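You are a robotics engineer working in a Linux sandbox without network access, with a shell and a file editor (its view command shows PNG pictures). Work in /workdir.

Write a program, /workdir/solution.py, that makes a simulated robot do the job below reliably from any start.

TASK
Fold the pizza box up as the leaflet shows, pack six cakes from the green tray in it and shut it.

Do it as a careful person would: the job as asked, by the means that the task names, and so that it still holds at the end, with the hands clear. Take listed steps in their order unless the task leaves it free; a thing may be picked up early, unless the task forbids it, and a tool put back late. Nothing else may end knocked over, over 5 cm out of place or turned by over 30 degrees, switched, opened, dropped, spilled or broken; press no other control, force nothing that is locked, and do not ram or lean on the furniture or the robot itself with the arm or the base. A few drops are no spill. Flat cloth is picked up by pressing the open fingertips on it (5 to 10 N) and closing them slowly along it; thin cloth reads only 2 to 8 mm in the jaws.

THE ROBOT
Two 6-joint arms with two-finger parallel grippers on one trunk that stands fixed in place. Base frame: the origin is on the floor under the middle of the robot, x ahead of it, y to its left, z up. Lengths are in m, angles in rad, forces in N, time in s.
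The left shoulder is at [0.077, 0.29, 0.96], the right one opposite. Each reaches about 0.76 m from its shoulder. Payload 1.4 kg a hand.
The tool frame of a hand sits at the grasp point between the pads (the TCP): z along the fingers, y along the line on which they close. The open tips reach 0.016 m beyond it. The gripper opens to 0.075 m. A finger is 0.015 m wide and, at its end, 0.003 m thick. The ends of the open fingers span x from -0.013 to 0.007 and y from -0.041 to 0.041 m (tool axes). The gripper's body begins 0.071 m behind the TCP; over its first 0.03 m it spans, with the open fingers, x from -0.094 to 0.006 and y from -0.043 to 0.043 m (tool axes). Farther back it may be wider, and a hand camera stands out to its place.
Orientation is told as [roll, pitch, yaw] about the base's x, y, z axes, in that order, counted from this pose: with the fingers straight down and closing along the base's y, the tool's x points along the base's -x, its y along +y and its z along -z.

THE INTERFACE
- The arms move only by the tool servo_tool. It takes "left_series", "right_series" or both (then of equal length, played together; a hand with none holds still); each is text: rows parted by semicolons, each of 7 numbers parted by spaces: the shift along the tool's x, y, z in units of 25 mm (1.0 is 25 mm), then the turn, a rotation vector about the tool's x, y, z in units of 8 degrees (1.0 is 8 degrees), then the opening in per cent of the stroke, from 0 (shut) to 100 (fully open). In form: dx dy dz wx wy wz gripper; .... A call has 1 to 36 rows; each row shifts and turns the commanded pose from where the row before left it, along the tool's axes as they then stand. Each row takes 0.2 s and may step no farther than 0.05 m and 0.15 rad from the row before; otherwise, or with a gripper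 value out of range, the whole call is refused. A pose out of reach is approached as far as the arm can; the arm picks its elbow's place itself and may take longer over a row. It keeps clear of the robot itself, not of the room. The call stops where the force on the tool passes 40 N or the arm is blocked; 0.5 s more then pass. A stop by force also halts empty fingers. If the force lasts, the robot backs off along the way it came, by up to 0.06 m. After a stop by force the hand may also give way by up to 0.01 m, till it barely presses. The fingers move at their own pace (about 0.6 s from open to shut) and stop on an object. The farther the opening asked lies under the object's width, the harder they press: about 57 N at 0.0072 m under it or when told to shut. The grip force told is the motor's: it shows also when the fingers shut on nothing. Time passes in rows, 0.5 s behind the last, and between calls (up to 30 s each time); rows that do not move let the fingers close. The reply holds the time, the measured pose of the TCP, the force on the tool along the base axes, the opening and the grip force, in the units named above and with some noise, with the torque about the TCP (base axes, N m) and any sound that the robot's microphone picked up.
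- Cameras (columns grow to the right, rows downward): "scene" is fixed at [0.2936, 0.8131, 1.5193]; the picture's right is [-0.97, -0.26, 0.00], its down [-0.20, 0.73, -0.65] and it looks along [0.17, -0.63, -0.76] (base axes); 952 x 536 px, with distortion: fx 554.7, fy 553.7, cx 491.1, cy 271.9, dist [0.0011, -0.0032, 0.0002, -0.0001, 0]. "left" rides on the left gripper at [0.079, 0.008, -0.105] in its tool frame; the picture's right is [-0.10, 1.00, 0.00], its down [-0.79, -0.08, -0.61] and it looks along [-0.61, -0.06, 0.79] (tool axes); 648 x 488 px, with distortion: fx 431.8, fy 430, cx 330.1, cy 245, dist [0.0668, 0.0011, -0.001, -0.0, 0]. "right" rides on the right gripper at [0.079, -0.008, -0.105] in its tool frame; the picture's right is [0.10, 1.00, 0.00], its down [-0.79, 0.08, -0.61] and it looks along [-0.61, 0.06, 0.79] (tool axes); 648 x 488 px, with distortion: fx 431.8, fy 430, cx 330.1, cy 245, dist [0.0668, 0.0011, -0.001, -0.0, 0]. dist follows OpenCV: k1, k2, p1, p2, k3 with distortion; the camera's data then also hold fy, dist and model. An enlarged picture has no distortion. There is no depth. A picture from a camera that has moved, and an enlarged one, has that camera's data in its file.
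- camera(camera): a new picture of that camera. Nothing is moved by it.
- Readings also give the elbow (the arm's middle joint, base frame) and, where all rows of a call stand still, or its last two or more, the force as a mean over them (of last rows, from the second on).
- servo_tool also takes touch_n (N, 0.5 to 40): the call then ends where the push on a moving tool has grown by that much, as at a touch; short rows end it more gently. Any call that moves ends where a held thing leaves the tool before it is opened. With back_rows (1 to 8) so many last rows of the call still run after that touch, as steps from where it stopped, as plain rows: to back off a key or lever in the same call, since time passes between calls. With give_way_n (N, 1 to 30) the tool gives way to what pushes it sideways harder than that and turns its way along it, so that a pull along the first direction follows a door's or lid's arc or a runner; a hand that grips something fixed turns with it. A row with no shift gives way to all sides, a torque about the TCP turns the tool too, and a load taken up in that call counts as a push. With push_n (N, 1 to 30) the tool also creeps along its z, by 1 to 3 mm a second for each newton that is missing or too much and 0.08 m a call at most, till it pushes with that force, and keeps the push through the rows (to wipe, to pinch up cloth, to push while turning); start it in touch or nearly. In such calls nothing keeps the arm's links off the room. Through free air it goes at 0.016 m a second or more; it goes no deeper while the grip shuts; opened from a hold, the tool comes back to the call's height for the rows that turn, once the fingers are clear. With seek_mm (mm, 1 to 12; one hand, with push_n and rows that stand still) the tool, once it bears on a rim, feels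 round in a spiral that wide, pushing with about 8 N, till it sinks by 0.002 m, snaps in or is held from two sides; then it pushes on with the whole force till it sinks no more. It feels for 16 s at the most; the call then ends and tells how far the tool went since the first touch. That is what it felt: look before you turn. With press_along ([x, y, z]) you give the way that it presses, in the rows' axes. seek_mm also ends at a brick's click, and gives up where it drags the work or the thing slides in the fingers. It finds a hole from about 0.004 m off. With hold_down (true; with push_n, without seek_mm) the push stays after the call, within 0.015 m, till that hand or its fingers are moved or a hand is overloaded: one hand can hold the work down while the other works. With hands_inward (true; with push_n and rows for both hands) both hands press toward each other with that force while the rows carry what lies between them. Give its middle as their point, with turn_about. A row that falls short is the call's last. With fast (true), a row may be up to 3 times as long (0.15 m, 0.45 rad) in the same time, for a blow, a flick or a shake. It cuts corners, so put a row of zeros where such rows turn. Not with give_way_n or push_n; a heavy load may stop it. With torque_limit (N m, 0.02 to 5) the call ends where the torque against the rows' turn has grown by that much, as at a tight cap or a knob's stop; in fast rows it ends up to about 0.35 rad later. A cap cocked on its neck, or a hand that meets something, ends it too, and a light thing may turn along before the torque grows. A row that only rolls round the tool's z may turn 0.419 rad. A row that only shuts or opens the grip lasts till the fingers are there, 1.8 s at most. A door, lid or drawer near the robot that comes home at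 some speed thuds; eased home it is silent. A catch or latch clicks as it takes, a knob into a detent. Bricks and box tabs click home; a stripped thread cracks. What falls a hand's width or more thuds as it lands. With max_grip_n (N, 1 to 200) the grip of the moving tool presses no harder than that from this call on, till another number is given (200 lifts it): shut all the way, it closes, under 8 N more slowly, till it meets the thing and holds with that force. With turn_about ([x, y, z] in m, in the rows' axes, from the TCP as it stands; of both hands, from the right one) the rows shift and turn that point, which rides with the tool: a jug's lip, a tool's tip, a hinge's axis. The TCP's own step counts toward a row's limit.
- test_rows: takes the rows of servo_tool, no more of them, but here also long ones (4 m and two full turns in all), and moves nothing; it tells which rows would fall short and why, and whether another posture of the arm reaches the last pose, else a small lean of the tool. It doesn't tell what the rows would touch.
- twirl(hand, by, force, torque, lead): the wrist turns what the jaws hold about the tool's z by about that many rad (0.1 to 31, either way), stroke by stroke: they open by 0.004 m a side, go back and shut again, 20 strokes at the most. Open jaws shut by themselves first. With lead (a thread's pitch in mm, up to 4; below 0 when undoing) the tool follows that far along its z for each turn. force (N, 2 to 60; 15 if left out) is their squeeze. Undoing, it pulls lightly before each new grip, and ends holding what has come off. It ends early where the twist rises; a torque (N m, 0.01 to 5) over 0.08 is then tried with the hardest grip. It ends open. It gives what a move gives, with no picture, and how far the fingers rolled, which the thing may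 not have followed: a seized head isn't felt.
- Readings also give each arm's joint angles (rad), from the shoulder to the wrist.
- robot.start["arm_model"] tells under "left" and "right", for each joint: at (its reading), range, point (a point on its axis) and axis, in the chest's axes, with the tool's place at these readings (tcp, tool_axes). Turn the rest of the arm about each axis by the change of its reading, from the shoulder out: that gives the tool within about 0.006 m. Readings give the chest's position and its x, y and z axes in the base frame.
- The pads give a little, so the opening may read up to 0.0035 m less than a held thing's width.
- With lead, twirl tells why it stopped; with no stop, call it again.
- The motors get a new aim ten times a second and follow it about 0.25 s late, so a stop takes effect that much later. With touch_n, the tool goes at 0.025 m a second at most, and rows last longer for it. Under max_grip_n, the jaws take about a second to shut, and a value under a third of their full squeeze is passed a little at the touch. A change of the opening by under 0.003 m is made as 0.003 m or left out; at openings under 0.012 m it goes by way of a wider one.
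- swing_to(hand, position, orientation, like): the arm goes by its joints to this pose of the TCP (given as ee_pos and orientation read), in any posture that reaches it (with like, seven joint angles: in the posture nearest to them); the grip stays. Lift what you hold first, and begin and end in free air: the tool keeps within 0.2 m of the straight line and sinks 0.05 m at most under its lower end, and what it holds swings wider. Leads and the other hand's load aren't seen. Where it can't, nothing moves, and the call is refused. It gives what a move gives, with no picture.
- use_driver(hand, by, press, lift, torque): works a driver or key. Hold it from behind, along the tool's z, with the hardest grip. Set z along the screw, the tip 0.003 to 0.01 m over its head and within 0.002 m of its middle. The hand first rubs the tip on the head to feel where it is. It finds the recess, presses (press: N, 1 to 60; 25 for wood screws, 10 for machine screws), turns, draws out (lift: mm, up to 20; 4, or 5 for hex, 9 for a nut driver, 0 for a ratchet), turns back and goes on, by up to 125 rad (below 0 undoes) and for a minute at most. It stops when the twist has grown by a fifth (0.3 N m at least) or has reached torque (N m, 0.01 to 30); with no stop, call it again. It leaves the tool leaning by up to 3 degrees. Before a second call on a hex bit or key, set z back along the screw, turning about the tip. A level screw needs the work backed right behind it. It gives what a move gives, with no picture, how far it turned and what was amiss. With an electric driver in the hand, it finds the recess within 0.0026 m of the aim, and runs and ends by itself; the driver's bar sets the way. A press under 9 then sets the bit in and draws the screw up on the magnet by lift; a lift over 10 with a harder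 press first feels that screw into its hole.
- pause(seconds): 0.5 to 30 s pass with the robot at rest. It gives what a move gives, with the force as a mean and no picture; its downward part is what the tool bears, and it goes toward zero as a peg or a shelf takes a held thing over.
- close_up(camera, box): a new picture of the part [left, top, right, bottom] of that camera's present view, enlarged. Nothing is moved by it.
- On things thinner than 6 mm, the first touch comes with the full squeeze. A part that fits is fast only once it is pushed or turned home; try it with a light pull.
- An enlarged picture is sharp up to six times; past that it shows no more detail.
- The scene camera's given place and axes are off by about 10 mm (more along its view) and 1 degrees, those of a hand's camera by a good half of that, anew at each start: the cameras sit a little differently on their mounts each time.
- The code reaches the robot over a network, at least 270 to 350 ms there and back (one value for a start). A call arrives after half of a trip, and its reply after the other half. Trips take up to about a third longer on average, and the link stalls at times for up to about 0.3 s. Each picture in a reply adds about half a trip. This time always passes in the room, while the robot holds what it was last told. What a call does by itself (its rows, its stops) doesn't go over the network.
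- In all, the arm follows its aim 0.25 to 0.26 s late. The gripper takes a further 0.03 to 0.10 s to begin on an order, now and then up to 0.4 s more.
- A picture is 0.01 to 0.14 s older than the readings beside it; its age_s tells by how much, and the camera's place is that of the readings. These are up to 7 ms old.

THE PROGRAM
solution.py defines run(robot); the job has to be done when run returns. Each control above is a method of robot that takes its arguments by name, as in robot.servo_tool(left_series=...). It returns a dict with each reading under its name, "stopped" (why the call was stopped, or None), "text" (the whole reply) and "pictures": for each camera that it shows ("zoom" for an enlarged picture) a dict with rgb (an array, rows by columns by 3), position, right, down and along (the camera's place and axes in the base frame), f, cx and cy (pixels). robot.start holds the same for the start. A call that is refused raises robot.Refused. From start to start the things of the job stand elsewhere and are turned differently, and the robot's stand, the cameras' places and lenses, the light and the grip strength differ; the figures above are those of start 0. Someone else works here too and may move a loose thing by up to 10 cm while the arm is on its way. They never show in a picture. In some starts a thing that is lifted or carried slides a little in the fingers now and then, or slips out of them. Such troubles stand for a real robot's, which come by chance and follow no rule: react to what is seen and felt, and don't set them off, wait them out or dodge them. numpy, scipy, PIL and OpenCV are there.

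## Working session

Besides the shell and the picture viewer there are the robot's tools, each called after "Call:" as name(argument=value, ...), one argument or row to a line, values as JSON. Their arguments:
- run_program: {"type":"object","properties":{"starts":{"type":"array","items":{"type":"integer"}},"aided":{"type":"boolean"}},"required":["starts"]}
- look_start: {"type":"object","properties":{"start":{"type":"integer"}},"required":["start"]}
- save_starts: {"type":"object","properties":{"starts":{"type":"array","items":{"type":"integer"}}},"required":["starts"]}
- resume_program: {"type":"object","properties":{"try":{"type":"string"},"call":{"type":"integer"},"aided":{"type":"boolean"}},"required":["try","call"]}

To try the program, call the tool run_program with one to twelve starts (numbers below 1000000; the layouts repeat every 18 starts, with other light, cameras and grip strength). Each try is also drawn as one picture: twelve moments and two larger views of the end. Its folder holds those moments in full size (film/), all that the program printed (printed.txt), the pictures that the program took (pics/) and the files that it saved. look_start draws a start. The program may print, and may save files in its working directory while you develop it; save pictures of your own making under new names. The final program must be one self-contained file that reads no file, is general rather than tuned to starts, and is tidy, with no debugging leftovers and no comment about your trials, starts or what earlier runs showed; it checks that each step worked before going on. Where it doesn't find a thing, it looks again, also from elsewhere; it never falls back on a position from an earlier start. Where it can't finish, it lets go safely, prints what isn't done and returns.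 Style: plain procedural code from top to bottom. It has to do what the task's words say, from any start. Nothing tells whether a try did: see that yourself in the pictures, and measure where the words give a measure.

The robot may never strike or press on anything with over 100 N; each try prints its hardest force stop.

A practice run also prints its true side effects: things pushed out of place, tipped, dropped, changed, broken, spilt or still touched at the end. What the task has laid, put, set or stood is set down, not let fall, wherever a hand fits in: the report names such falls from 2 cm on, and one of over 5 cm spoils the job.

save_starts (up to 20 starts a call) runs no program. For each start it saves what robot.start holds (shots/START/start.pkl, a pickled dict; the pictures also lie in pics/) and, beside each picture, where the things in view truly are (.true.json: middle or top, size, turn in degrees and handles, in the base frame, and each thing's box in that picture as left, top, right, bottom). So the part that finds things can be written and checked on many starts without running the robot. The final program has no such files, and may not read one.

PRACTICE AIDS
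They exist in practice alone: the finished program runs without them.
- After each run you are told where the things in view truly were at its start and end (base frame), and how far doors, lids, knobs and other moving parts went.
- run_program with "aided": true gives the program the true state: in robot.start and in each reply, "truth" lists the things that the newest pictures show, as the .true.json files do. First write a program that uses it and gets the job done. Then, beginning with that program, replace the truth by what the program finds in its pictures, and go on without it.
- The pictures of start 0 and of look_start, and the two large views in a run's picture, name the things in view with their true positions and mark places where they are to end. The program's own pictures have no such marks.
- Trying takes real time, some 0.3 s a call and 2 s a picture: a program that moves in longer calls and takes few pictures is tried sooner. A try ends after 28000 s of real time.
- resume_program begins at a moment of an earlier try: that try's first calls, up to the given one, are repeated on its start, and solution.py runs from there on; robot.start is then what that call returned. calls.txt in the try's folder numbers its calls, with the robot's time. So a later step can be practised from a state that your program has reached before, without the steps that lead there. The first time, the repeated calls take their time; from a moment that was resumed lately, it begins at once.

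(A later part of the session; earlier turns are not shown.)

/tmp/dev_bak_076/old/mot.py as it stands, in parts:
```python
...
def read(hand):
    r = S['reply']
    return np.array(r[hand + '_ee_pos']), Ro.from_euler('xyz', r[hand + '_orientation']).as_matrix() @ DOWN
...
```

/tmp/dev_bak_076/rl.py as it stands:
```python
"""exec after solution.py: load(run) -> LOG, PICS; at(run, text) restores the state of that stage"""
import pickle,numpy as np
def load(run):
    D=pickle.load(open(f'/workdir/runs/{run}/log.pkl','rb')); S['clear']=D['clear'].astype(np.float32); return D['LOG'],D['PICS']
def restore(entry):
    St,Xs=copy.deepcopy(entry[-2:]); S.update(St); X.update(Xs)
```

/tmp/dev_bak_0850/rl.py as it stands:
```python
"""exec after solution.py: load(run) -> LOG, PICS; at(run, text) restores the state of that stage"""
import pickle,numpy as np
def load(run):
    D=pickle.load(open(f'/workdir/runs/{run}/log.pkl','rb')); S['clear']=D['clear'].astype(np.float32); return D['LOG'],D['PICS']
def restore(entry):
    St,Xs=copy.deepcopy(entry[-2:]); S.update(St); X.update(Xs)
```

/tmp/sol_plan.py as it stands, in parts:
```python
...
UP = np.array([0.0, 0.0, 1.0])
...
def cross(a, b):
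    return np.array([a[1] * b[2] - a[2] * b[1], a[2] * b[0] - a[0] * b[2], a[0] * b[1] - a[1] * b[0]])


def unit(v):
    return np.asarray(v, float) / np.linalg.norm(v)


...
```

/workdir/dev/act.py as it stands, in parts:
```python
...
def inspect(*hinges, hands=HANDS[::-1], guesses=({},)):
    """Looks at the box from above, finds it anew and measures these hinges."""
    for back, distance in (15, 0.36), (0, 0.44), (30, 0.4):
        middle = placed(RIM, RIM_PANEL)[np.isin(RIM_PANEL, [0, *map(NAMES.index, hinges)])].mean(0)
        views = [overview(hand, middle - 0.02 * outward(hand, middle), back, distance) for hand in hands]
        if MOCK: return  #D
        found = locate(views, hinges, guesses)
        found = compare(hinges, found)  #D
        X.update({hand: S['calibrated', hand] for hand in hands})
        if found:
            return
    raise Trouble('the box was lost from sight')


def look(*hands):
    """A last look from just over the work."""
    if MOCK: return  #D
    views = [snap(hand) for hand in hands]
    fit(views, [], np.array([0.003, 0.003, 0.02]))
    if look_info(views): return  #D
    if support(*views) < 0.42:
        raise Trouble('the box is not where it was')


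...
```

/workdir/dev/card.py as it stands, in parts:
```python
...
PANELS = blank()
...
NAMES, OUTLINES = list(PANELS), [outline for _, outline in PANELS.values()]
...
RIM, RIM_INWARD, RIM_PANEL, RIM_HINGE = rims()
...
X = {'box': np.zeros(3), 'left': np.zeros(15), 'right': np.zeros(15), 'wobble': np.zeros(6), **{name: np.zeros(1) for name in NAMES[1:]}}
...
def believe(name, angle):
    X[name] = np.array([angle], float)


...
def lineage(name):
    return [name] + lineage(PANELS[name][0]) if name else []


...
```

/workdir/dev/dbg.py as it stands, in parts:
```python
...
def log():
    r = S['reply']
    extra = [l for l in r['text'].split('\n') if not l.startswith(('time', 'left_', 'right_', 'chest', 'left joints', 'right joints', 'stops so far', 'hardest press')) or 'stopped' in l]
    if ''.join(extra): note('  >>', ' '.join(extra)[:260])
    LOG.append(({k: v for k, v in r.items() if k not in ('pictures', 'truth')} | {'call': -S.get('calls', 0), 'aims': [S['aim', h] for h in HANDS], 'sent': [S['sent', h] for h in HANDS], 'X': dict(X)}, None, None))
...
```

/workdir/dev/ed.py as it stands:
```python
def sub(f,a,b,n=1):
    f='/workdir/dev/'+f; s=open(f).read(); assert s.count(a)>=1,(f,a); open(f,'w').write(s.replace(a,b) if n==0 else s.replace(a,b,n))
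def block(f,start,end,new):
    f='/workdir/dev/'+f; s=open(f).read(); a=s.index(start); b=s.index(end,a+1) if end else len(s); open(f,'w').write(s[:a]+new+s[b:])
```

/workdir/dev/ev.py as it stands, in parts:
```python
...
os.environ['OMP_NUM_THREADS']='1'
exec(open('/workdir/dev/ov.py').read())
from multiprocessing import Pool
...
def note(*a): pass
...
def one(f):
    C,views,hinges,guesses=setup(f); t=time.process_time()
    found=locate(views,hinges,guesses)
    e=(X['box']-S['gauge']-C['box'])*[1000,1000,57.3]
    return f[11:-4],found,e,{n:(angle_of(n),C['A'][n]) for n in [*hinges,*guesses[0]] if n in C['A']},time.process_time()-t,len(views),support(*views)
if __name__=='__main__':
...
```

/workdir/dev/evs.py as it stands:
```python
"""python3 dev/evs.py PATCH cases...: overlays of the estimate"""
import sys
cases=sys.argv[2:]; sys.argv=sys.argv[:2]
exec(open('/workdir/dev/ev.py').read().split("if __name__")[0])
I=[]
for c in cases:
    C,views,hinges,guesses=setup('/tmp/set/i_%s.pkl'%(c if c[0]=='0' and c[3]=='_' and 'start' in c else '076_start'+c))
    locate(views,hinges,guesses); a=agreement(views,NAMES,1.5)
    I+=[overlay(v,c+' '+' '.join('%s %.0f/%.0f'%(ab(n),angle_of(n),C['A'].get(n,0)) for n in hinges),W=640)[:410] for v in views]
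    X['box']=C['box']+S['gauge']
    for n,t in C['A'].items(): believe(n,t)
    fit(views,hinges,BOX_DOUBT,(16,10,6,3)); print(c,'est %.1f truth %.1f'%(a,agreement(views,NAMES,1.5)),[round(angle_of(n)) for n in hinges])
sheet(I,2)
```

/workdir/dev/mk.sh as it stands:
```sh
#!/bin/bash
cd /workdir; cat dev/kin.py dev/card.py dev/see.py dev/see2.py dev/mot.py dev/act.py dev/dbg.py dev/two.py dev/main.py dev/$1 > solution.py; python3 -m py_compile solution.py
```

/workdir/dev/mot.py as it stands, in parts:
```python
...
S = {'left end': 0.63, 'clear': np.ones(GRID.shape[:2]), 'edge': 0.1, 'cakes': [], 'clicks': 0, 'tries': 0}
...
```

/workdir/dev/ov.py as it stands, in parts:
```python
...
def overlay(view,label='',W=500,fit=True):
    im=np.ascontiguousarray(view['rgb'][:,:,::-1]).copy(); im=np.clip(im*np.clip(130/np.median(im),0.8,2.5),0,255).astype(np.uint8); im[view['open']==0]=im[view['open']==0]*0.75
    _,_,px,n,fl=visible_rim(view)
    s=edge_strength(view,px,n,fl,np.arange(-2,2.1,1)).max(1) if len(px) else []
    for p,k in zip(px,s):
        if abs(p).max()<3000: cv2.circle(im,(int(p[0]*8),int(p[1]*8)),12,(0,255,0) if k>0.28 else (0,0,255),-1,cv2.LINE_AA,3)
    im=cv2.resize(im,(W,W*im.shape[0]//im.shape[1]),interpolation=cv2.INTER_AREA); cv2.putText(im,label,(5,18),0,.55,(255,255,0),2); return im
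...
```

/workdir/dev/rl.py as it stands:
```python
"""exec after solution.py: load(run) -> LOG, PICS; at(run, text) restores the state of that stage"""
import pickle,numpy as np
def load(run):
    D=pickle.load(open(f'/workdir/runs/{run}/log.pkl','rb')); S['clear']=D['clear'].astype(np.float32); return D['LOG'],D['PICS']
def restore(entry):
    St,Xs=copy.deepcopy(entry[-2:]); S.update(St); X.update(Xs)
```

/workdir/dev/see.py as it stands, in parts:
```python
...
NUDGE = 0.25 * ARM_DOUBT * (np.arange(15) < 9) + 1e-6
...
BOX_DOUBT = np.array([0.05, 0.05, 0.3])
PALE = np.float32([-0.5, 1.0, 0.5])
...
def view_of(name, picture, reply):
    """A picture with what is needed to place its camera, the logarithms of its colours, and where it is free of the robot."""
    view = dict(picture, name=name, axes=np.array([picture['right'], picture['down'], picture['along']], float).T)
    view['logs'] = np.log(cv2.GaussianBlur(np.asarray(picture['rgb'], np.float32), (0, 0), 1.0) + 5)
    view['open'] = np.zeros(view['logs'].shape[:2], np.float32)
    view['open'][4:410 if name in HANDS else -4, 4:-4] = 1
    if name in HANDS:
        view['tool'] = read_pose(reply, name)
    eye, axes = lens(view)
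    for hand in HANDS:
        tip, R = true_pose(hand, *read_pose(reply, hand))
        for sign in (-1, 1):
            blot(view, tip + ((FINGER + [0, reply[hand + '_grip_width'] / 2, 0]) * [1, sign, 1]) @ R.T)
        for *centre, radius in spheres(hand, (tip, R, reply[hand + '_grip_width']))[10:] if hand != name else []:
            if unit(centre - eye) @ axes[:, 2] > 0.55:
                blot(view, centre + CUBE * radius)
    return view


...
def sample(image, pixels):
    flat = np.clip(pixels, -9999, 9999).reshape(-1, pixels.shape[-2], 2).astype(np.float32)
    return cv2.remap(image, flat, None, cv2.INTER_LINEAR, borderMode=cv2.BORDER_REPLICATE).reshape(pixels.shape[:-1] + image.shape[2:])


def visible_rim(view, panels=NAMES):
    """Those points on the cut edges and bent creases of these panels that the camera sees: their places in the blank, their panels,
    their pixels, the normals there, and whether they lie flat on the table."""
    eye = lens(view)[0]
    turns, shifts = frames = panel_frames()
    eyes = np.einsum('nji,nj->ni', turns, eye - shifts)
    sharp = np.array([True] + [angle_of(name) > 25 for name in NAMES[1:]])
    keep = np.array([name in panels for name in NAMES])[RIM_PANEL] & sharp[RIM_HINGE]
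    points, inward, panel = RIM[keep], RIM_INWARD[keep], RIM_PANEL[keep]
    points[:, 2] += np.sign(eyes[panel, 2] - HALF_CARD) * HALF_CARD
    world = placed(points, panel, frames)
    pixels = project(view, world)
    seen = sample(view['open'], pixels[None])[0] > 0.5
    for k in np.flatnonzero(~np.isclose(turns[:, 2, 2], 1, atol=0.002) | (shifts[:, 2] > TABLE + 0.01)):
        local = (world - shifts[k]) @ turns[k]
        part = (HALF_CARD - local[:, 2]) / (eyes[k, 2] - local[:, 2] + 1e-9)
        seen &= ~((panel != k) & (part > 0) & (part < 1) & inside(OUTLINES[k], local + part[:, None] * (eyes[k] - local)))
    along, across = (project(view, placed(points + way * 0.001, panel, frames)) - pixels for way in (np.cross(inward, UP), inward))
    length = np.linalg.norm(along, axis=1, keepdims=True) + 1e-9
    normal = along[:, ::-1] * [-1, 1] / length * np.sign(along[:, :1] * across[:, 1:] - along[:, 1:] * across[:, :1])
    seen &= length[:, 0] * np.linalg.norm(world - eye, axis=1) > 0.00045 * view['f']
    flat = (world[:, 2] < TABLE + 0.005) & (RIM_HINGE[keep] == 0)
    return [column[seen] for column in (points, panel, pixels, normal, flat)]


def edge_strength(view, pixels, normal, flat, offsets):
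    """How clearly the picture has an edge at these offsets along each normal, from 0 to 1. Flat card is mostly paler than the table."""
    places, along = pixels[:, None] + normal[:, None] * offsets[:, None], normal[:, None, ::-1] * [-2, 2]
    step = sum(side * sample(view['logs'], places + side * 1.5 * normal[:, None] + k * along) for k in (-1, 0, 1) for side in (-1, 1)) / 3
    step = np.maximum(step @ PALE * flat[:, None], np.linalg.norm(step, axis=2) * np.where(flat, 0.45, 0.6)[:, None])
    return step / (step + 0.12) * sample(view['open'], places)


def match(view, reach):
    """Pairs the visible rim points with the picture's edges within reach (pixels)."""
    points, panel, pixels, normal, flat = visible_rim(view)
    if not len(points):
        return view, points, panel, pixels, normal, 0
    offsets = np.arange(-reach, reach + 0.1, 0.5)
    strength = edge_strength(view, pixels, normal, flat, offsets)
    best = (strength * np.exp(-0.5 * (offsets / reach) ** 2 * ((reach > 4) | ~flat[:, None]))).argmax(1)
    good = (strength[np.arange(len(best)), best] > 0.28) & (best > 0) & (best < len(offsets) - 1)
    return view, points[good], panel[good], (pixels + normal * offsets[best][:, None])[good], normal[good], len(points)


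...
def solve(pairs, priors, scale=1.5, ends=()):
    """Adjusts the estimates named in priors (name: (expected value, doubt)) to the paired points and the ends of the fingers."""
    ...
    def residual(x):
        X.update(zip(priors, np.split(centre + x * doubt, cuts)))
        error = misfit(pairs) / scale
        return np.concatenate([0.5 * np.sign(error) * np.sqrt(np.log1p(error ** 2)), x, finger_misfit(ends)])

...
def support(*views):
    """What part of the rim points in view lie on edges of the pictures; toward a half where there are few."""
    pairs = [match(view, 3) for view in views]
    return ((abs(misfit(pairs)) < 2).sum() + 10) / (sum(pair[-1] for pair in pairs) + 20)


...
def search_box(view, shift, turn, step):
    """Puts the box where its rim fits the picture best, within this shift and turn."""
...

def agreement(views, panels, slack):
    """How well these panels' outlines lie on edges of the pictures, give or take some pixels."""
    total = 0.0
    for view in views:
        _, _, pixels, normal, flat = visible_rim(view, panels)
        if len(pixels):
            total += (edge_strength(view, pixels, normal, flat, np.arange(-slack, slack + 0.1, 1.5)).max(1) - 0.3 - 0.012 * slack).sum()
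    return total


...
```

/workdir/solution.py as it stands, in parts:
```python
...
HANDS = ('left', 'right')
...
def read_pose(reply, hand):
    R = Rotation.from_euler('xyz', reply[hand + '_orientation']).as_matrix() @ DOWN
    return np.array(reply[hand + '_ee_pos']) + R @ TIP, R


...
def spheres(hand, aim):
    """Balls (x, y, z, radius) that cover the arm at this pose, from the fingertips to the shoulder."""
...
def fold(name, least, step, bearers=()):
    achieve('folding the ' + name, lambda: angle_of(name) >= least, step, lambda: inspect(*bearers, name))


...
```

```bash
cd /workdir; cp -r dev /tmp/dev_bak_077pre; cat > /tmp/e.py <<'E'
exec(open('/workdir/dev/ed.py').read())
sub('see.py','''def visible_rim(view, panels=NAMES):
    """Those points on the cut edges and bent creases of these panels that the camera sees: their places in the blank, their panels,
    their pixels, the normals there, and whether they lie flat on the table."""''','''def visible_rim(view):
    """Those points on the cut edges and bent creases of the view's panels that the camera sees: their places in the blank, their panels,
    their pixels, the normals there, and whether they lie flat on the table."""''')
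sub('see.py',"np.array([name in panels for name in NAMES])[RIM_PANEL]","np.isin(NAMES, view['panels'])[RIM_PANEL]")
sub('see.py',"view = dict(picture, name=name, axes=","view = dict(picture, name=name, panels=NAMES, axes=")
block('see.py','def edge_strength','def match','''def colour_steps(view, pixels, normal, offsets):
    """How the picture's colours change across the rim, at these offsets along each normal."""
    places, along = pixels[:, None] + normal[:, None] * offsets[:, None], normal[:, None, ::-1] * [-2, 2]
    steps = sum(side * sample(view['logs'], places + side * 1.5 * normal[:, None] + k * along) for k in (-1, 0, 1) for side in (-1, 1)) / 3
    return steps * sample(view['open'], places)[..., None]


def contrast(steps, flat):
    """Flat card is mostly paler than the table."""
    return np.maximum(steps @ PALE * flat[:, None], np.linalg.norm(steps, axis=2) * np.where(flat, 0.45, 0.6)[:, None])


''')
sub('see.py',"""    strength = edge_strength(view, pixels, normal, flat, offsets)
""","""    strength = 1 - 0.12 / (0.12 + contrast(colour_steps(view, pixels, normal, offsets), flat))
""")
block('see.py','def agreement',None,'''def evidence(view, slack):
    """The log odds that the rim lies on sharp edges of the picture, give or take some pixels, and how much of it is in view.
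    Rim points that fall together count once."""
    _, _, pixels, normal, flat = visible_rim(view)
    if not len(pixels):
        return np.zeros(2)
    steps = colour_steps(view, pixels, normal, np.arange(-slack - 4.5, slack + 4.6, 1.5))
    sharp = contrast(steps[:, 3:-3] - (steps[:, :-6] + steps[:, 6:]) / 2, flat).max(1)
    weights = 1 / np.exp(-cdist(pixels, pixels, 'sqeuclidean') / 18).sum(1)
    return np.array([1.5 * np.log(np.clip(sharp / 0.1, 0.19, 2.7)) @ weights, weights.sum()])


def agreement(views, slack=1.5):
    return sum(evidence(view, slack) for view in views)


def without(views, hinges):
    """The views, leaving out the panels that turn with these hinges."""
    return [dict(view, panels=[name for name in NAMES if set(lineage(name)).isdisjoint(hinges)]) for view in views]


def likely_angles(views, name, state):
    """The estimates with this hinge at each angle where the pictures agree better than just beside it, and how well."""
    X.update(state)
    outline = PANELS[name][1]
    span = np.ptp(np.vstack([PANELS[other][1] for other in views[0]['panels'] if name in lineage(other)]) @ cross(UP, unit(outline[1] - outline[0])))
    options = []
    for angle in np.arange(-45 if name.endswith('ear') else 0, 112, np.degrees(0.004 / max(span, 0.04))):
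        believe(name, angle)
        options.append((agreement(views, 3)[0], dict(X)))
    return [option for i, option in enumerate(options) if option[0] >= max(odds for odds, _ in options[max(i - 1, 0):i + 2])]


def fit(views, hinges, doubt, reaches):
    """Adjusts the box's place, these hinges and, a little, the arms that took the views."""
    priors = {'box': (X['box'], doubt), **{view['name']: (S['calibrated', view['name']], NUDGE) for view in views}, **{name: (X[name], 10.0) for name in hinges}}
    for reach in reaches:
        solve([match(view, reach) for view in views], priors, max(1.2, reach / 3))


def locate(views, hinges, guesses):
    """Finds the box by its known panels, near where it was or else farther off. Then measures these hinges one by one, keeping the
    likeliest few shapes, starting from each guess at further hinges. True if the box was found."""
    before, unknown, fits = dict(X), [*hinges, *guesses[0]], []
    known = without(views, unknown)
    for search, view in itertools.product([(0.024, 0.12, 0.004), (0.06, 0.25, 0.005), (0.14, 0.7, 0.007)], known):
        X.update(before)
        search_box(view, *search)
        fit(known, [], BOX_DOUBT, (16, 10, 6, 3))
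        fits.append((*agreement(known), dict(X)))
        odds, count, state = max(fits, key=lambda option: option[0])
        if odds > count * (SURE - 0.1 * len(fits)):
            break
    note('locate', hinges, np.round([odds / max(count, 1) for odds, count, _ in fits], 2))  #D
    S['fits'] = [odds / max(count, 1) for odds, count, _ in fits]  #D
    shapes = [{**state, **{name: np.array([angle], float) for name, angle in guess.items()}} for guess in guesses]
    for i, name in enumerate(hinges):
        options = [option for state in shapes for option in likely_angles(without(views, hinges[i + 1:]), name, state)]
        shapes = [state for _, state in sorted(options, key=lambda option: -option[0])[:3]]
    fits = []
    for state in shapes:
        X.update(state)
        fit(views, unknown, BOX_DOUBT, (6, 4, 3))
        fits.append((*agreement(views), dict(X)))
    odds, count, state = max(fits, key=lambda option: option[0])
    S['fits'].append(odds / max(count, 1))  #D
    X.update(state if odds > FOUND * count else before)
    return odds > FOUND * count
''')
sub('see.py','PALE = ','SURE, FOUND, WEIGHT = 0.9, -0.3, 0.5\nPALE = ')
sub('see.py','[0.5 * np.sign(error)','[WEIGHT * np.sign(error)')
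sub('act.py',"fit(views, [], np.array([0.003, 0.003, 0.02]))","X.update({hand: S['calibrated', hand] for hand in hands})\n    fit(views, [], np.array([0.003, 0.003, 0.02]), (10, 6, 3))")
sub('ov.py',"s=edge_strength(view,px,n,fl,np.arange(-2,2.1,1)).max(1) if len(px) else []","s=contrast(colour_steps(view,px,n,np.arange(-2,2.1,1)),fl).max(1)*4 if len(px) else []")
sub('ev.py',"len(views),support(*views)","len(views),S['fits'][-1],S['fits']")
sub('evs.py',"agreement(views,NAMES,1.5)","agreement(views)[0]",0)
E
python3 /tmp/e.py; sh dev/mk.sh full.py; time python3 dev/ev.py 'WEIGHT=0.25'; python3 - <<'E'
import pickle,numpy as np
R=pickle.load(open('/tmp/ev.pkl','rb'))
print(); print(np.percentile([r[7][0] for r in R],[2,10,25,50,75,90]).round(2), np.percentile([r[7][-1] for r in R],[0,2,10,25,50,75,90]).round(2), np.bincount([len(r[7])-1 for r in R]))
for r in R:
    if len(r[7])>4: print(r[0][9:],np.round(r[7],2),r[2].round(0))
E
```

```text
163 box mean [1.9 0.2 0.4] sd [2.2 2.6 0.7] p95 [6.  3.2 1.1] cpu 3.5 lost 0
NS 1±1 FS -1±0 NS+ 3±1 NFE -1±1 NBE -1±1 FS+ -1±2 FFE 0±3 FBE -1±0 NFE+ 1±0 FFE+ -0±1 FW 1±2 FW+ -1±5 WT+ -1±9 IW+ -8±12 NBE+ 4±2 FBE+ -1±4 BW+ 1±7 L+ -1±9 NW+ 1±2 LF 2±0 BW 2±2 LF+ 1±1 WT -1±1 IW 2±5
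  076_start0_115 [ 2. 13.  1.] BW 96/30 L 83/46 FW 30/92 0.12;  076_start0_127 [-5. 23. -6.] 0.08;  076_start1_085 [ 2. -3.  1.] WT 84/39 IW 91/30 0.92;
[-0.86  0.42  0.85  1.02  1.19  1.28] [0.08 0.46 0.75 0.93 1.07 1.16 1.29] [  0 127  11  12   7   3   3]
0_020 [-1.38 -1.34 -1.2  -1.23  0.99  0.99] [ 2. -1.  0.]
0_024 [-1.19 -1.22 -0.9   0.93  0.93] [ 3. -0.  1.]
0_088 [0.54 0.55 0.55 0.55 0.59] [2. 2. 1.]
0_093 [0.55 0.54 0.55 0.55 0.56] [4. 1. 1.]
0_115 [-0.02 -0.26 -0.03 -0.52 -0.05 -0.52  0.12] [ 2. 13.  1.]
0_118 [ 0.05  0.05  0.05  0.05  0.05 -0.87  0.76] [ 2. -1.  1.]
0_124 [0.43 0.48 0.43 0.48 0.43 0.48] [-4. -0.  1.]
0_127 [ 0.03 -0.58  0.05 -0.35  0.04 -0.29  0.08] [-5. 23. -6.]
0_139 [-0.61 -0.25  0.56  0.47  0.57] [6. 1. 0.]
14_082 [0.48 0.59 0.59 0.64 0.93] [1. 0. 0.]
1_081 [0.57 0.54 0.43 0.57 0.63] [0. 1. 0.]
8_115 [0.48 0.51 0.48 0.51 0.93] [ 2. -0. -0.]
8_124 [0.42 0.46 0.42 0.14 0.41 0.45] [ 3.  6. -0.]
real	4m55.652s
user	9m36.240s
sys	0m3.326s
```

```bash
cd /workdir; cp solution.py /tmp/sol_ev.py; sed -e "s#exec(open('/workdir/dev/ov.py').read())#exec(open('/workdir/dev/ov.py').read().replace('/workdir/solution.py','/tmp/sol_ev.py'))#" dev/ev.py > /tmp/ev2.py; (nohup python3 /tmp/ev2.py 'WEIGHT=0.14' > /tmp/ev2.txt 2>&1 &); for k in 0 8; do echo "--- $k"; awk '/=== folding the near back ear try 0/{f=1} f{print}' runs/076_start$k/dbg.txt | grep -v -E '^  (look|locate)' | sed -e 's/ t=[0-9]*//' -e 's/folding the //' -e 's/ call.*//' -e 's/  */ /g' | cut -c1-150 | head -48; done
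```

```text
--- 0
=== near back ear try 0
plan 0.40 left ['near back ear', 0.0, 156.0, 0.0] room25/94 m0.44 | hold [-40 -77] lean40 m0.45 apart92 card15 F-15
grip box 393,219,8/0 NBE=0 | [-104 116 26] d[-1 2 -1] r[ 0 0 -1] F[1 1 2] g2
peak box 392,221,8/0 NBE=157 | [-87 38 27] d[ 1 -7 -1] r[-1 0 0] F[ 2 -6 0] g2 | [-41 -78 51] d[-2 0 -4] r[0 0 0] F[ 1 1 14] g0
locate ('near back ear',) [0.91]
 seen [383. 234. 9.] err [7.8 1.5 1.2] WT 63/80 IW 108/100 FS 66/89 FBE 0/-9 NBE 95/94
=== far back ear try 0
plan 0.38 left ['far back ear', -12.0, 156.0, 0.0] room129/33 m0.09 | hold [-80 -77] lean15 m0.32 apart72 card20 F-18
grip box 401,222,4/0 FBE=7 | [110 117 29] d[-2 -5 4] r[-1 1 -1] F[-6 0 1] g7
peak box 408,224,2/1 FBE=152 | [91 16 37] d[ -4 -23 5] r[-6 1 0] F[ 1 -2 2] g4 | [-77 -71 51] d[ 4 6 -4] r[ 1 -1 0] F[ 0 -2 21] g0
locate ('far back ear',) [0.87]
 seen [403. 235. 3.] err [11.4 -0.2 0.6] WT 63/80 IW 108/99 FS 66/89 FBE 109/91
=== bring [420. 122. 6.] 0.086 -> 0.004 try 0
taken (-0.06, -1, 20) box 407,233,3/0 IW=101 NBE=94 | [-57 -73 29] d[3 5 2] r[0 0 0] F[-1 0 1] g9
moved to [420. 122. 6.] box 426,124,6/1 | [-57 -72 28] d[3 6 1] r[1 0 0] F[3 4 8] g9
locate () [0.86]
 seen [418. 133. 6.] err [ 9.2 -0.6 0.4] WT 63/78 IW 108/101 FS 66/89 FBE 109/90
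=== raising the lid try 0
plan 0.34 left [0.015, -1.0, -6.0, 1.0] room112/37 m0.16 | hold [-40 20] lean40 m1.04 apart80 card9 F-10
table [210 2] F[0 7] box 426,124,6/0 WT=78
edge [196 1] F[6 0] 
carried [ 93 174] F[1 1] LF=3 BW=7 L=54
freed [212 32] F[0 1] LF=1 BW=0 L=13
swept [-68 171] F[ 2 -1] BW=10 L=102
grasped 2.2 [-18 136] F[-1 1] box 426,125,6/0 L=95 BW=4
lid box 426,126,6/0 L=44 BW=68 | [ 12 49 175] d[-3 -4 0] r[0 0 0] F[-2 3 -4] g2 | [-45 25 0] d[-7 3 -3] r[1 1 1] F[ 0 -5 17] g0
locate ('back wall', 'lid') [0.9]
 seen [414. 136. 7.] err [10.7 3.6 1.2] WT 63/78 IW 108/101 BW 27/27 L 51/51 FS 66/89 FBE 109/90
=== near wing try 0
taken (-0.06, -1, 10) box 418,129,8/0 IW=104 WT=76 | [-60 -77 25] d[ 0 1 -2] r[-3 2 1] F[-1 -3 5] g9
moved to [440. 142. 30.] box 447,137,31/0 IW=106 WT=74 | [-58 -75 22] d[ 2 3 -5] r[-1 3 0] F[-4 0 8] g8
plan 0.24 left [12.0, 157.0, 36.342, 20.0] room43/140 m0.48 | hold [-60 -78] lean10 m0.24 apart106 card-5 F-8
locate () [0.9]
 seen [438. 150. 31.] err [ 7.7 2.4 -0.4] WT 63/74 FS 66/89 FBE 109/90
grip NW=11 | [-124 143 143] d[ 0 -1 1] r[0 0 0] F[0 0 0] g2
peak box 448,137,30/0 NW=156 LF=-11 L=33 | [-74 170 138] d[-1 0 2] r[ 0 0 -1] F[-2 0 -1] g2 | [-58 -82 23] d[ 3 3 -4] r[-1 3 0] F[3 1 8] g8
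locate ('back wall', 'lid', 'near wing') [0.9]
 seen [437. 150. 31.] err [5.5 2. 1. ] WT 63/73 BW 32/31 L 38/39 FS 66/89 FBE 109/90 NW 95/93
=== far wing try 0
taken (-0.06, -1, 10) box 444,140,31/0 IW=108 WT=72 LF=-1 NW=93 | [-60 -79 21] d[ 0 -1 -6] r[-1 3 0] F[2 0 2] g9
moved to [380. 152. 60.] box 389,136,60/0 IW=110 WT=70 | [-63 -77 21] d[-3 1 -6] r[0 4 1] F[-1 0 4] g8
plan 0.25 left [0.0, 157.0, 38.333, -20.0] room84/169 m0.28 | hold [-60 -78] lean10 m0.19 apart115 card-5 F-8
locate () [0.84]
 seen [378. 144. 60.] err [ 5.6 -1.6 0.5] WT 63/70 FS 66/89 FBE 109/90
grip box 389,137,60/0 | [125 166 139] d[ 0 1 -1] r[0 0 0] F[0 2 2] g2
peak box 390,139,58/0 FW=154 LF=-10 L=37 | [ 73 155 144] d[0 0 0] r[-2 1 2] F[ 0 -2 -1] g2 | [-54 -73 20] d[-3 2 -7] r[ 1 4 -1] F[0 0 6] g8
 >> right hand out of reach, approached as far as the arm can: row 9 (row 9: joint 4 at its end (1 is at the shoulder); short by 0.012 m and 0.017 rad
locate ('back wall', 'lid', 'far wing') [0.76]
--- 8
=== near back ear try 0
plan 0.39 left ['near back ear', 12.0, 156.0, 0.0] room24/94 m0.46 | hold [-80 -77] lean48 m0.40 apart101 card17 F-13
grip NBE=11 | [-99 116 29] d[-4 3 2] r[0 1 0] F[-3 0 2] g2
peak box 397,297,21/0 NBE=156 | [-94 45 29] d[-5 -1 1] r[-1 2 0] F[ 2 -3 0] g2 | [-85 -74 52] d[-4 2 -3] r[0 0 0] F[-2 0 15] g0
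locate ('near back ear',) [0.87]
 seen [403. 297. 22.] err [8.5 0.7 1.2] WT 75/81 FS 77/89 FBE 0/-11 NBE 95/93
=== far back ear try 0
plan 0.39 left ['far back ear', -12.0, 156.0, 0.0] room68/107 m0.17 | hold [-80 -77] lean28 m0.25 apart91 card20 F-14
grip box 390,319,10/9 FBE=12 FW=2 BW=2 | [115 120 30] d[ 8 -2 4] r[ 0 -2 -1] F[-3 0 0] g2
peak box 394,326,11/9 FBE=161 NBE=93 | [97 43 33] d[8 5 2] r[ 1 -2 -4] F[1 1 2] g2 | [-106 -97 6] d[-23 -20 -49] r[-5 5 0] F[-1 0 6] g0
locate ('far back ear',) [0.75]
 seen [403. 316. 13.] err [12.3 -9.8 2. ] WT 75/80 FS 77/88 FBE 94/97
=== bring [420. 170. 6.] 0.136 -> 0.028 try 0
taken (-0.06, -1, 40) box 394,319,12/1 IW=100 BW=-1 FBE=97 | [-57 -78 29] d[3 0 2] r[0 0 0] F[-3 -2 1] g9
moved to [420. 170. 6.] box 410,176,6/1 | [-59 -78 27] d[1 0 0] r[1 0 1] F[ 1 2 10] g9
locate () [0.81]
 seen [413. 172. 6.] err [ 5.8 -2.6 0.3] FS 77/89
=== raising the lid try 0
plan 0.35 left [-0.045, -1.0, -6.0, 1.0] room42/81 m0.33 | hold [-40 20] lean31 m0.28 apart65 card9 F-13
table [203 0] F[-1 6] box 410,176,6/0 WT=79
edge [195 0] F[7 2] 
carried [ 92 177] F[2 2] LF=3 BW=3 L=59
freed [209 29] F[-1 2] LF=1 BW=0 L=13
swept [-70 173] F[ 2 -1] BW=11 L=103
grasped 2.0 [-18 136] F[1 1] box 410,177,6/0 L=95 BW=4
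lid L=40 BW=72 | [-45 49 174] d[ 0 -3 1] r[0 1 0] F[-3 4 -5] g2 | [-41 19 -3] d[-5 -1 -6] r[0 1 0] F[-2 -5 20] g0
locate ('back wall', 'lid') [0.92]
 seen [413. 180. 7.] err [8.7 4.3 0.7] BW 29/29 L 53/53 FS 77/89
=== near wing try 0
taken (-0.06, -1, 30) box 408,187,7/1 IW=104 WT=76 | [-57 -73 26] d[ 3 5 -1] r[-2 1 0] F[-1 -2 3] g9
moved to [440. 210. 45.] box 443,211,44/0 | [-56 -81 20] d[ 4 -3 -7] r[-2 2 -1] F[2 0 8] g9
plan 0.23 left [0.0, 157.0, 38.264, 20.0] room43/149 m0.38 | hold [-60 -78] lean30 m0.38 apart93 card-4 F-8
locate () [0.91]
 seen [444. 207. 44.] err [ 3.6 -2.8 0.3] FS 77/89
grip | [-125 143 143] d[-1 0 -1] r[0 0 0] F[ 0 -1 1] g2
peak box 440,211,45/0 NW=153 LF=-10 L=37 | [-75 162 139] d[-2 -1 -1] r[-1 0 -2] F[ 1 -1 0] g2 | [-55 -77 19] d[ 4 -1 -8] r[-2 2 0] F[ 0 -1 7] g9
locate ('back wall', 'lid', 'near wing') [0.88]
 seen [447. 213. 45.] err [ 8.3 2. -0. ] BW 29/32 L 44/40 FS 77/89 NW 93/92
=== far wing try 0
taken (-0.06, -1, 30) box 441,212,45/0 WT=74 IW=106 LF=-1 NW=92 | [-54 -77 29] d[6 1 2] r[-2 1 0] F[-3 0 1] g9
moved to [440. 190. 60.] box 437,189,59/0 L=41 | [-56 -80 26] d[ 4 -2 -1] r[-1 2 0] F[4 0 9] g9
plan 0.24 left [-12.0, 157.0, 44.336, -20.0] room131/170 m0.22 | hold [-60 -78] lean30 m0.29 apart153 card-4 F-8
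locate () [0.86]
 seen [439. 185. 59.] err [ 4.6 -3.5 0.4] IW 101/107 FS 77/89
grip FW=0 | [124 161 142] d[0 0 3] r[0 1 0] F[-2 1 0] g2
peak box 437,188,59/0 FW=155 LF=-14 | [ 74 155 144] d[1 4 2] r[0 1 2] F[ 1 -1 0] g2 | [-49 -79 26] d[ 4 -2 -1] r[-1 2 0] F[ 1 0 10] g9
locate ('back wall', 'lid', 'far wing') [0.84]
 seen [439. 183. 59.] err [ 7.6 -0.3 0. ] IW 101/107 BW 30/32 L 43/42 FS 77/89 FW 89/93
```

```bash
cd /workdir; for r in 076_start13 074_start6 074_start13 074_start3; do echo "--- $r"; awk '/clicks [0-9]/{f=1} f{print}' runs/$r/dbg.txt | grep -E 'WT=|clicks|^taken' | sed -e 's/ t=[0-9]*//' -e 's/  */ /g' | cut -c1-110 | head -14; done; grep -h -o 'heard: [a-z, ]*' runs/07[3-6]*/dbg.txt | sort | uniq -c; tail -22 runs/076_start13/dbg.txt | cut -c1-170
```

```text
--- 076_start13
slipped clicks 2 box 390,226,8/0 IW=92 WT=88
taken (-0.06, -1, 20) box 401,235,5/0 IW=93 NBE=93 | [-58 -74 29] d[2 4 2] r[0 0 0] F[-2 -3 1] g9
table [206 3] F[-1 7] box 417,127,6/0 WT=86 BW=0
taken (-0.06, -1, 0) box 414,131,6/1 IW=98 WT=83 | [-61 -79 24] d[-1 -1 -3] r[-4 0 0] F[-2 -3 4] g9
moved to [410. 114. 30.] box 415,120,30/0 IW=99 WT=81 | [-54 -78 19] d[ 6 0 -8] r[-3 1 0] F[3 0 6] g9
taken (-0.02, -1, 10) box 408,124,32/1 WT=78 IW=102 LF=0 NW=92 | [-18 -78 28] d[2 0 1] r[-2 1 1] F[-4 -1 1] g9
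taken (-0.06, -1, 0) box 378,127,16/0 WT=77 IW=103 LF=-1 NW=92 | [-63 -78 24] d[-3 0 -3] r[-1 1 0] F[1 0 3] g9
moved to [380. 114. 45.] box 386,119,45/0 WT=76 | [-58 -80 22] d[ 2 -2 -5] r[0 1 0] F[-4 0 6] g8
taken (-0.06, -1, 30) box 384,121,46/0 LF=-5 | [-59 -77 28] d[1 1 1] r[-1 1 0] F[-1 -1 0] g8
taken (-0.02, -1, 10) box 429,127,1/0 | [-19 -81 24] d[ 1 -3 -3] r[-1 0 0] F[-1 -1 1] g8
moved to [420. 114. 6.] box 416,121,6/0 WT=74 IW=106 LF=66 | [-18 -78 23] d[ 2 0 -4] r[ 0 0 -1] F[3 3 7] g8
--- 074_start6
slipped clicks 2 box 380,222,16/0 IW=92 WT=89
taken (0.06, -1, 40) box 379,228,16/0 | [ 64 -75 26] d[ 4 3 -1] r[0 0 0] F[-3 -3 0] g9
peak box 410,119,0/1 NBE=152 IW=94 WT=86 | [-93 39 25] d[-5 -6 -2] r[-1 0 1] F[ 2 -2 -3] g2 | [ 49 -90 14] d[ 
taken (-0.06, -1, 20) box 414,128,3/0 WT=85 NBE=91 | [-60 -78 26] d[ 0 0 -1] r[0 0 0] F[-1 -1 0] g9
taken (-0.02, -1, 0) box 367,121,14/0 WT=82 IW=98 | [-22 -78 26] d[-2 0 -1] r[0 0 0] F[ 0 -1 2] g9
taken (-0.02, -1, 0) box 390,129,2/0 WT=81 IW=100 | [-19 -75 34] d[1 3 7] r[0 1 0] F[ 0 -1 2] g9
taken (-0.06, -1, 0) box 354,120,16/0 | [-60 -79 26] d[ 0 -1 -1] r[0 0 1] F[0 1 2] g9
taken (-0.06, -1, 10) box 383,122,17/0 IW=102 WT=79 LF=-1 | [-60 -78 24] d[ 0 0 -3] r[0 0 0] F[1 0 2] g9
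taken (-0.06, -1, 40) box 386,118,62/0 LF=-1 | [-58 -78 28] d[2 0 1] r[0 0 0] F[-2 1 0] g9
taken (-0.06, -1, 0) box 416,121,2/0 LF=63 | [-59 -79 27] d[ 1 -1 0] r[0 0 0] F[1 1 2] g9
sq [ 5. 40.] [ 0 33] F[1 0] box 392,119,0/0 WT=77 BW=89 L=62
--- 074_start13
--- 074_start3
slipped clicks 0 box 405,225,12/0 NFE=83
slipped clicks 0 
slipped clicks 0 
slipped clicks 0 
slipped clicks 0 box 406,224,13/0 NFE=83
slipped clicks 0 
slipped clicks 0 
slipped clicks 0 
slipped clicks 0 box 409,220,14/0 NFE=83 FS=64
slipped clicks 0 
slipped clicks 0 
slipped clicks 0 
roll 30 [ -4 102] F[3 1] IW=5 WT=6 NFE=90 FW=90
roll 30 [-22 98] F[4 2] IW=11 WT=13 NFE=110 FW=93
      5 heard: click, click
=== packing the cakes try 0 t=1621 call 609 real 1797 cpu 134
cake 0.609 right [ 277. -316.] 6 -45 -90
  cakes 1 of 6 [(-3, -6)] in []
cake t=1634  | [-187 -421   12] d[-2  1  0] r[0 0 0] F[0 1 2] g41
set t=1642  | [-60 -26   7] d[-2 -3 -5] r[0 0 0] F[-2 -2  1] g38
  cakes 4 of 6 [(1, 0), (1, -1), (1, -1), (1, -1)] in [(-57, -27), (-3, -30), (1, 33), (56, 33)]
locate ('back wall', 'lid') [0.93]
  seen [415. 116.   5.] err [ 5.8  0.9 -0.5] IW 100/105 BW 21/20 L 37/38 FS 79/88 FW 86/92
=== shutting the lid try 0 t=1660 call 625 real 1831 cpu 137
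TIGHT route left -11
sq [ 7. 35.] [-1 33] F[1 0] t=1722 box 421,126,10/0 IW=105 BW=89 L=63
over t=1727 box 422,117,9/0 BW=84 L=66 FBE=89 | [-16  57  64] d[-2  0 -3] r[1 0 0] F[1 1 0] g75 | [ -1 -93 116] d[-1  1  3] r[0 0 0] F[-2  0  1] g36
sq [ 2. 41.] [21 46] F[1 1] t=1730 LF=77 L=72 NBE=89
sq [ 2. 40.] [12 38] F[4 2] t=1733 box 422,116,9/0 LF=93 BW=86 L=78
sq [ 1. 40.] [ 8 25] F[7 1] t=1736 box 421,117,8/0 LF=114 BW=90
sq [ 2. 44.] [ 7 14] F[11  7] t=1738 LF=117
sq [ 1. 44.] [14 19] F[ 0 -1] t=1741 box 421,114,8/0 LF=103 BW=87 L=82
sq [ 1. 44.] [34 35] F[-1 -1] t=1744 box 421,114,7/0 LF=92
above t=1751  | [ -3 152  90] d[ 1  0 -1] r[0 0 0] F[-2  0  0] g75 | [  1 -42  88] d[ 1  0 -2] r[0 0 0] F[ 0 -1  1] g0
home t=1754 LF=88 L=92 | [ -3 152  90] d[ 1  0 -1] r[0 0 0] F[-1  0  0] g75 | [ -2 -43  52] d[-2 -1 -3] r[-1  1  0] F[1 0 3] g0
locate ('back wall', 'lid') [0.93]
  seen [419. 113.   7.] err [ 4.5  1.9 -0.3] BW 89/88 L 91/93 FS 79/88 NBE 96/89 FW 86/91
```

```bash
cd /workdir; cat /tmp/ev2.txt; echo; grep -h -B3 -A1 -E 'out of reach|blocked|stopped by|force' runs/076_start*/dbg.txt | grep -E '>>|^plan' | cut -c1-260 | head -30; grep -c 'TIGHT' runs/076_start*/dbg.txt | tr '\n' ' '
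```

```text
  >> right hand out of reach, approached as far as the arm can: row 9 (row 9: the arm would meet the other arm; short by 0.006 m and 0.087 rad)
  >> right hand out of reach, approached as far as the arm can: row 1 (row 1: the arm would meet the other arm; short by 0.012 m and 0.14 rad)
  >> right hand out of reach, approached as far as the arm can: row 21 (row 21: the arm would meet the other arm; short by 0.005 m and 0.017 rad)
  >> right hand out of reach, approached as far as the arm can: row 1 (row 1: the arm would meet the other arm; short by 0.039 m and 0.052 rad)
  >> right hand out of reach, approached as far as the arm can: row 1 (row 1: the arm would meet the other arm; short by 0.031 m and 0.07 rad)
  >> right hand out of reach, approached as far as the arm can: row 9 (row 9: joint 4 at its end (1 is at the shoulder); short by 0.012 m and 0.017 rad)
plan 0.28 right [-0.045, -1.0, -36.0, -1.0] room113/120 m0.09 | hold [119 -10] lean21 m0.33 apart66 card21 F-18
  >> left hand out of reach, approached as far as the arm can: row 4 (row 4: the arm would meet the other arm; short by 0.018 m and 0.017 rad)
  >> left hand out of reach, approached as far as the arm can: row 1 (row 1: the arm can't take that pose from this posture; short by 0.0 m and 0.052 rad)
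  >> right hand out of reach, approached as far as the arm can: row 5 (row 5: the arm would meet the other arm; short by 0.013 m and 0.087 rad)
  >> right hand out of reach, approached as far as the arm can: row 5 (row 5: the arm would meet the other arm; short by 0.006 m and 0.035 rad)
runs/076_start0/dbg.txt:0 runs/076_start1/dbg.txt:0 runs/076_start13/dbg.txt:1 runs/076_start14/dbg.txt:0 runs/076_start17/dbg.txt:0 runs/076_start3/dbg.txt:0 runs/076_start8/dbg.txt:0 runs/076_start9/dbg.txt:0 
```

```bash
cd /workdir; grep -n -B5 -A1 'meet the other' runs/076_start0/dbg.txt runs/076_start1/dbg.txt | grep -v 'look\|locate' | cut -d/ -f2- | sed -e 's/dbg.txt//' -e 's/out of reach, approached as far as the arm can//' | cut -c1-175 | head -50; cat > /tmp/m.py <<'E'
exec(open('/workdir/solution.py').read()); exec(open('/workdir/dev/rl.py').read())
for run in ('076_start0','076_start1'):
    L,P=load(run); st=''
    for r,_,_ in L:
        if 'stage' in r: st=r['stage']; continue
        if 'meet the other' in r['text']:
            X.update(r['X']); B={h:spheres(h,(*s,a[2])) for h,s,a in zip(HANDS,r['sent'],r['aims'])}; M={h:spheres(h,(*read_pose(r,h),r[h+'_grip_width'])) for h in HANDS}
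            def w(a,b):
                D=cdist(a[:,:3],b[:,:3])-a[:,3:]-b[:,3]; return round(D.min()*1000),tuple(int(i) for i in np.unravel_index(D.argmin(),D.shape))
            print(run,st,r['call'],'sent',w(B['left'],B['right']),'read',w(M['left'],M['right']),'mix',w(M['left'],B['right']),w(B['left'],M['right']))
E
python3 /tmp/m.py
```

```text
076_start0/-33-table [264   0] F[0 7] t=253 box 399,209,0/0 
076_start0/-34-edge [255   0] F[7 1] t=255 
076_start0/-35-carried [215 134] F[8 0] t=261 box 384,209,1/31 FS=5 NS=30 FW=3
076_start0/-36-broken r254
076_start0/:37:  >> right hand : row 9 (row 9: the arm would meet the other arm; short by 0.006 m and 0.087 rad)
076_start0/:38:  >> right hand : row 1 (row 1: the arm would meet the other arm; short by 0.012 m and 0.14 rad)
--
076_start0/-41-=== folding the far side try 0 t=282 call 114 real 300 cpu 36
076_start0/-42-plan 0.34 right [-0.045, -1.0, -24.0, -1.0] room14/152 m0.27 | hold [119 -10] lean15 m0.47 apart53 card16 F-18
076_start0/-44-table [261   2] F[-1  7] t=308 box 398,210,1/0 FS=-0 NS=8 FW=1
076_start0/-45-edge [250   0] F[7 1] t=310 
076_start0/:46:  >> right hand : row 21 (row 21: the arm would meet the other arm; short by 0.005 m and 0.017 rad)
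076_start0/:47:  >> right hand : row 1 (row 1: the arm would meet the other arm; short by 0.039 m and 0.052 rad)
076_start0/-48-carried [216 116] F[5 1] t=317 box 408,210,1/25 FS=25 NS=24 BW=7
076_start0/:49:  >> right hand : row 1 (row 1: the arm would meet the other arm; short by 0.031 m and 0.07 rad)
076_start0/-50-broken r246
--
076_start1/-27-broken r254
076_start1/-29-  seen [459. 226.  20.] err [-0.3  1.2  0.7] NS 10/9
076_start1/-30-=== folding the far side try 0 t=227 call 94 real 236 cpu 25
076_start1/-31-plan 0.28 right [-0.045, -1.0, -36.0, -1.0] room113/120 m0.09 | hold [119 -10] lean21 m0.33 apart66 card21 F-18
076_start1/:32:  >> left hand : row 4 (row 4: the arm would meet the other arm; short by 0.018 m and 0.017 rad)
076_start0 folding the near side -109 sent (63, (31, 13)) read (43, (29, 22)) mix (62, (31, 13)) (43, (29, 22))
076_start0 folding the near side -110 sent (54, (29, 22)) read (43, (29, 22)) mix (55, (29, 22)) (43, (29, 22))
076_start0 folding the far side -125 sent (50, (27, 12)) read (55, (29, 22)) mix (53, (29, 22)) (52, (30, 22))
076_start0 folding the far side -126 sent (50, (27, 12)) read (55, (29, 22)) mix (53, (29, 22)) (52, (30, 22))
076_start0 folding the far side -127 sent (71, (32, 22)) read (55, (29, 22)) mix (84, (32, 22)) (52, (30, 22))
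076_start1 folding the far side -96 sent (136, (27, 22)) read (48, (12, 22)) mix (48, (12, 22)) (136, (27, 22))
```

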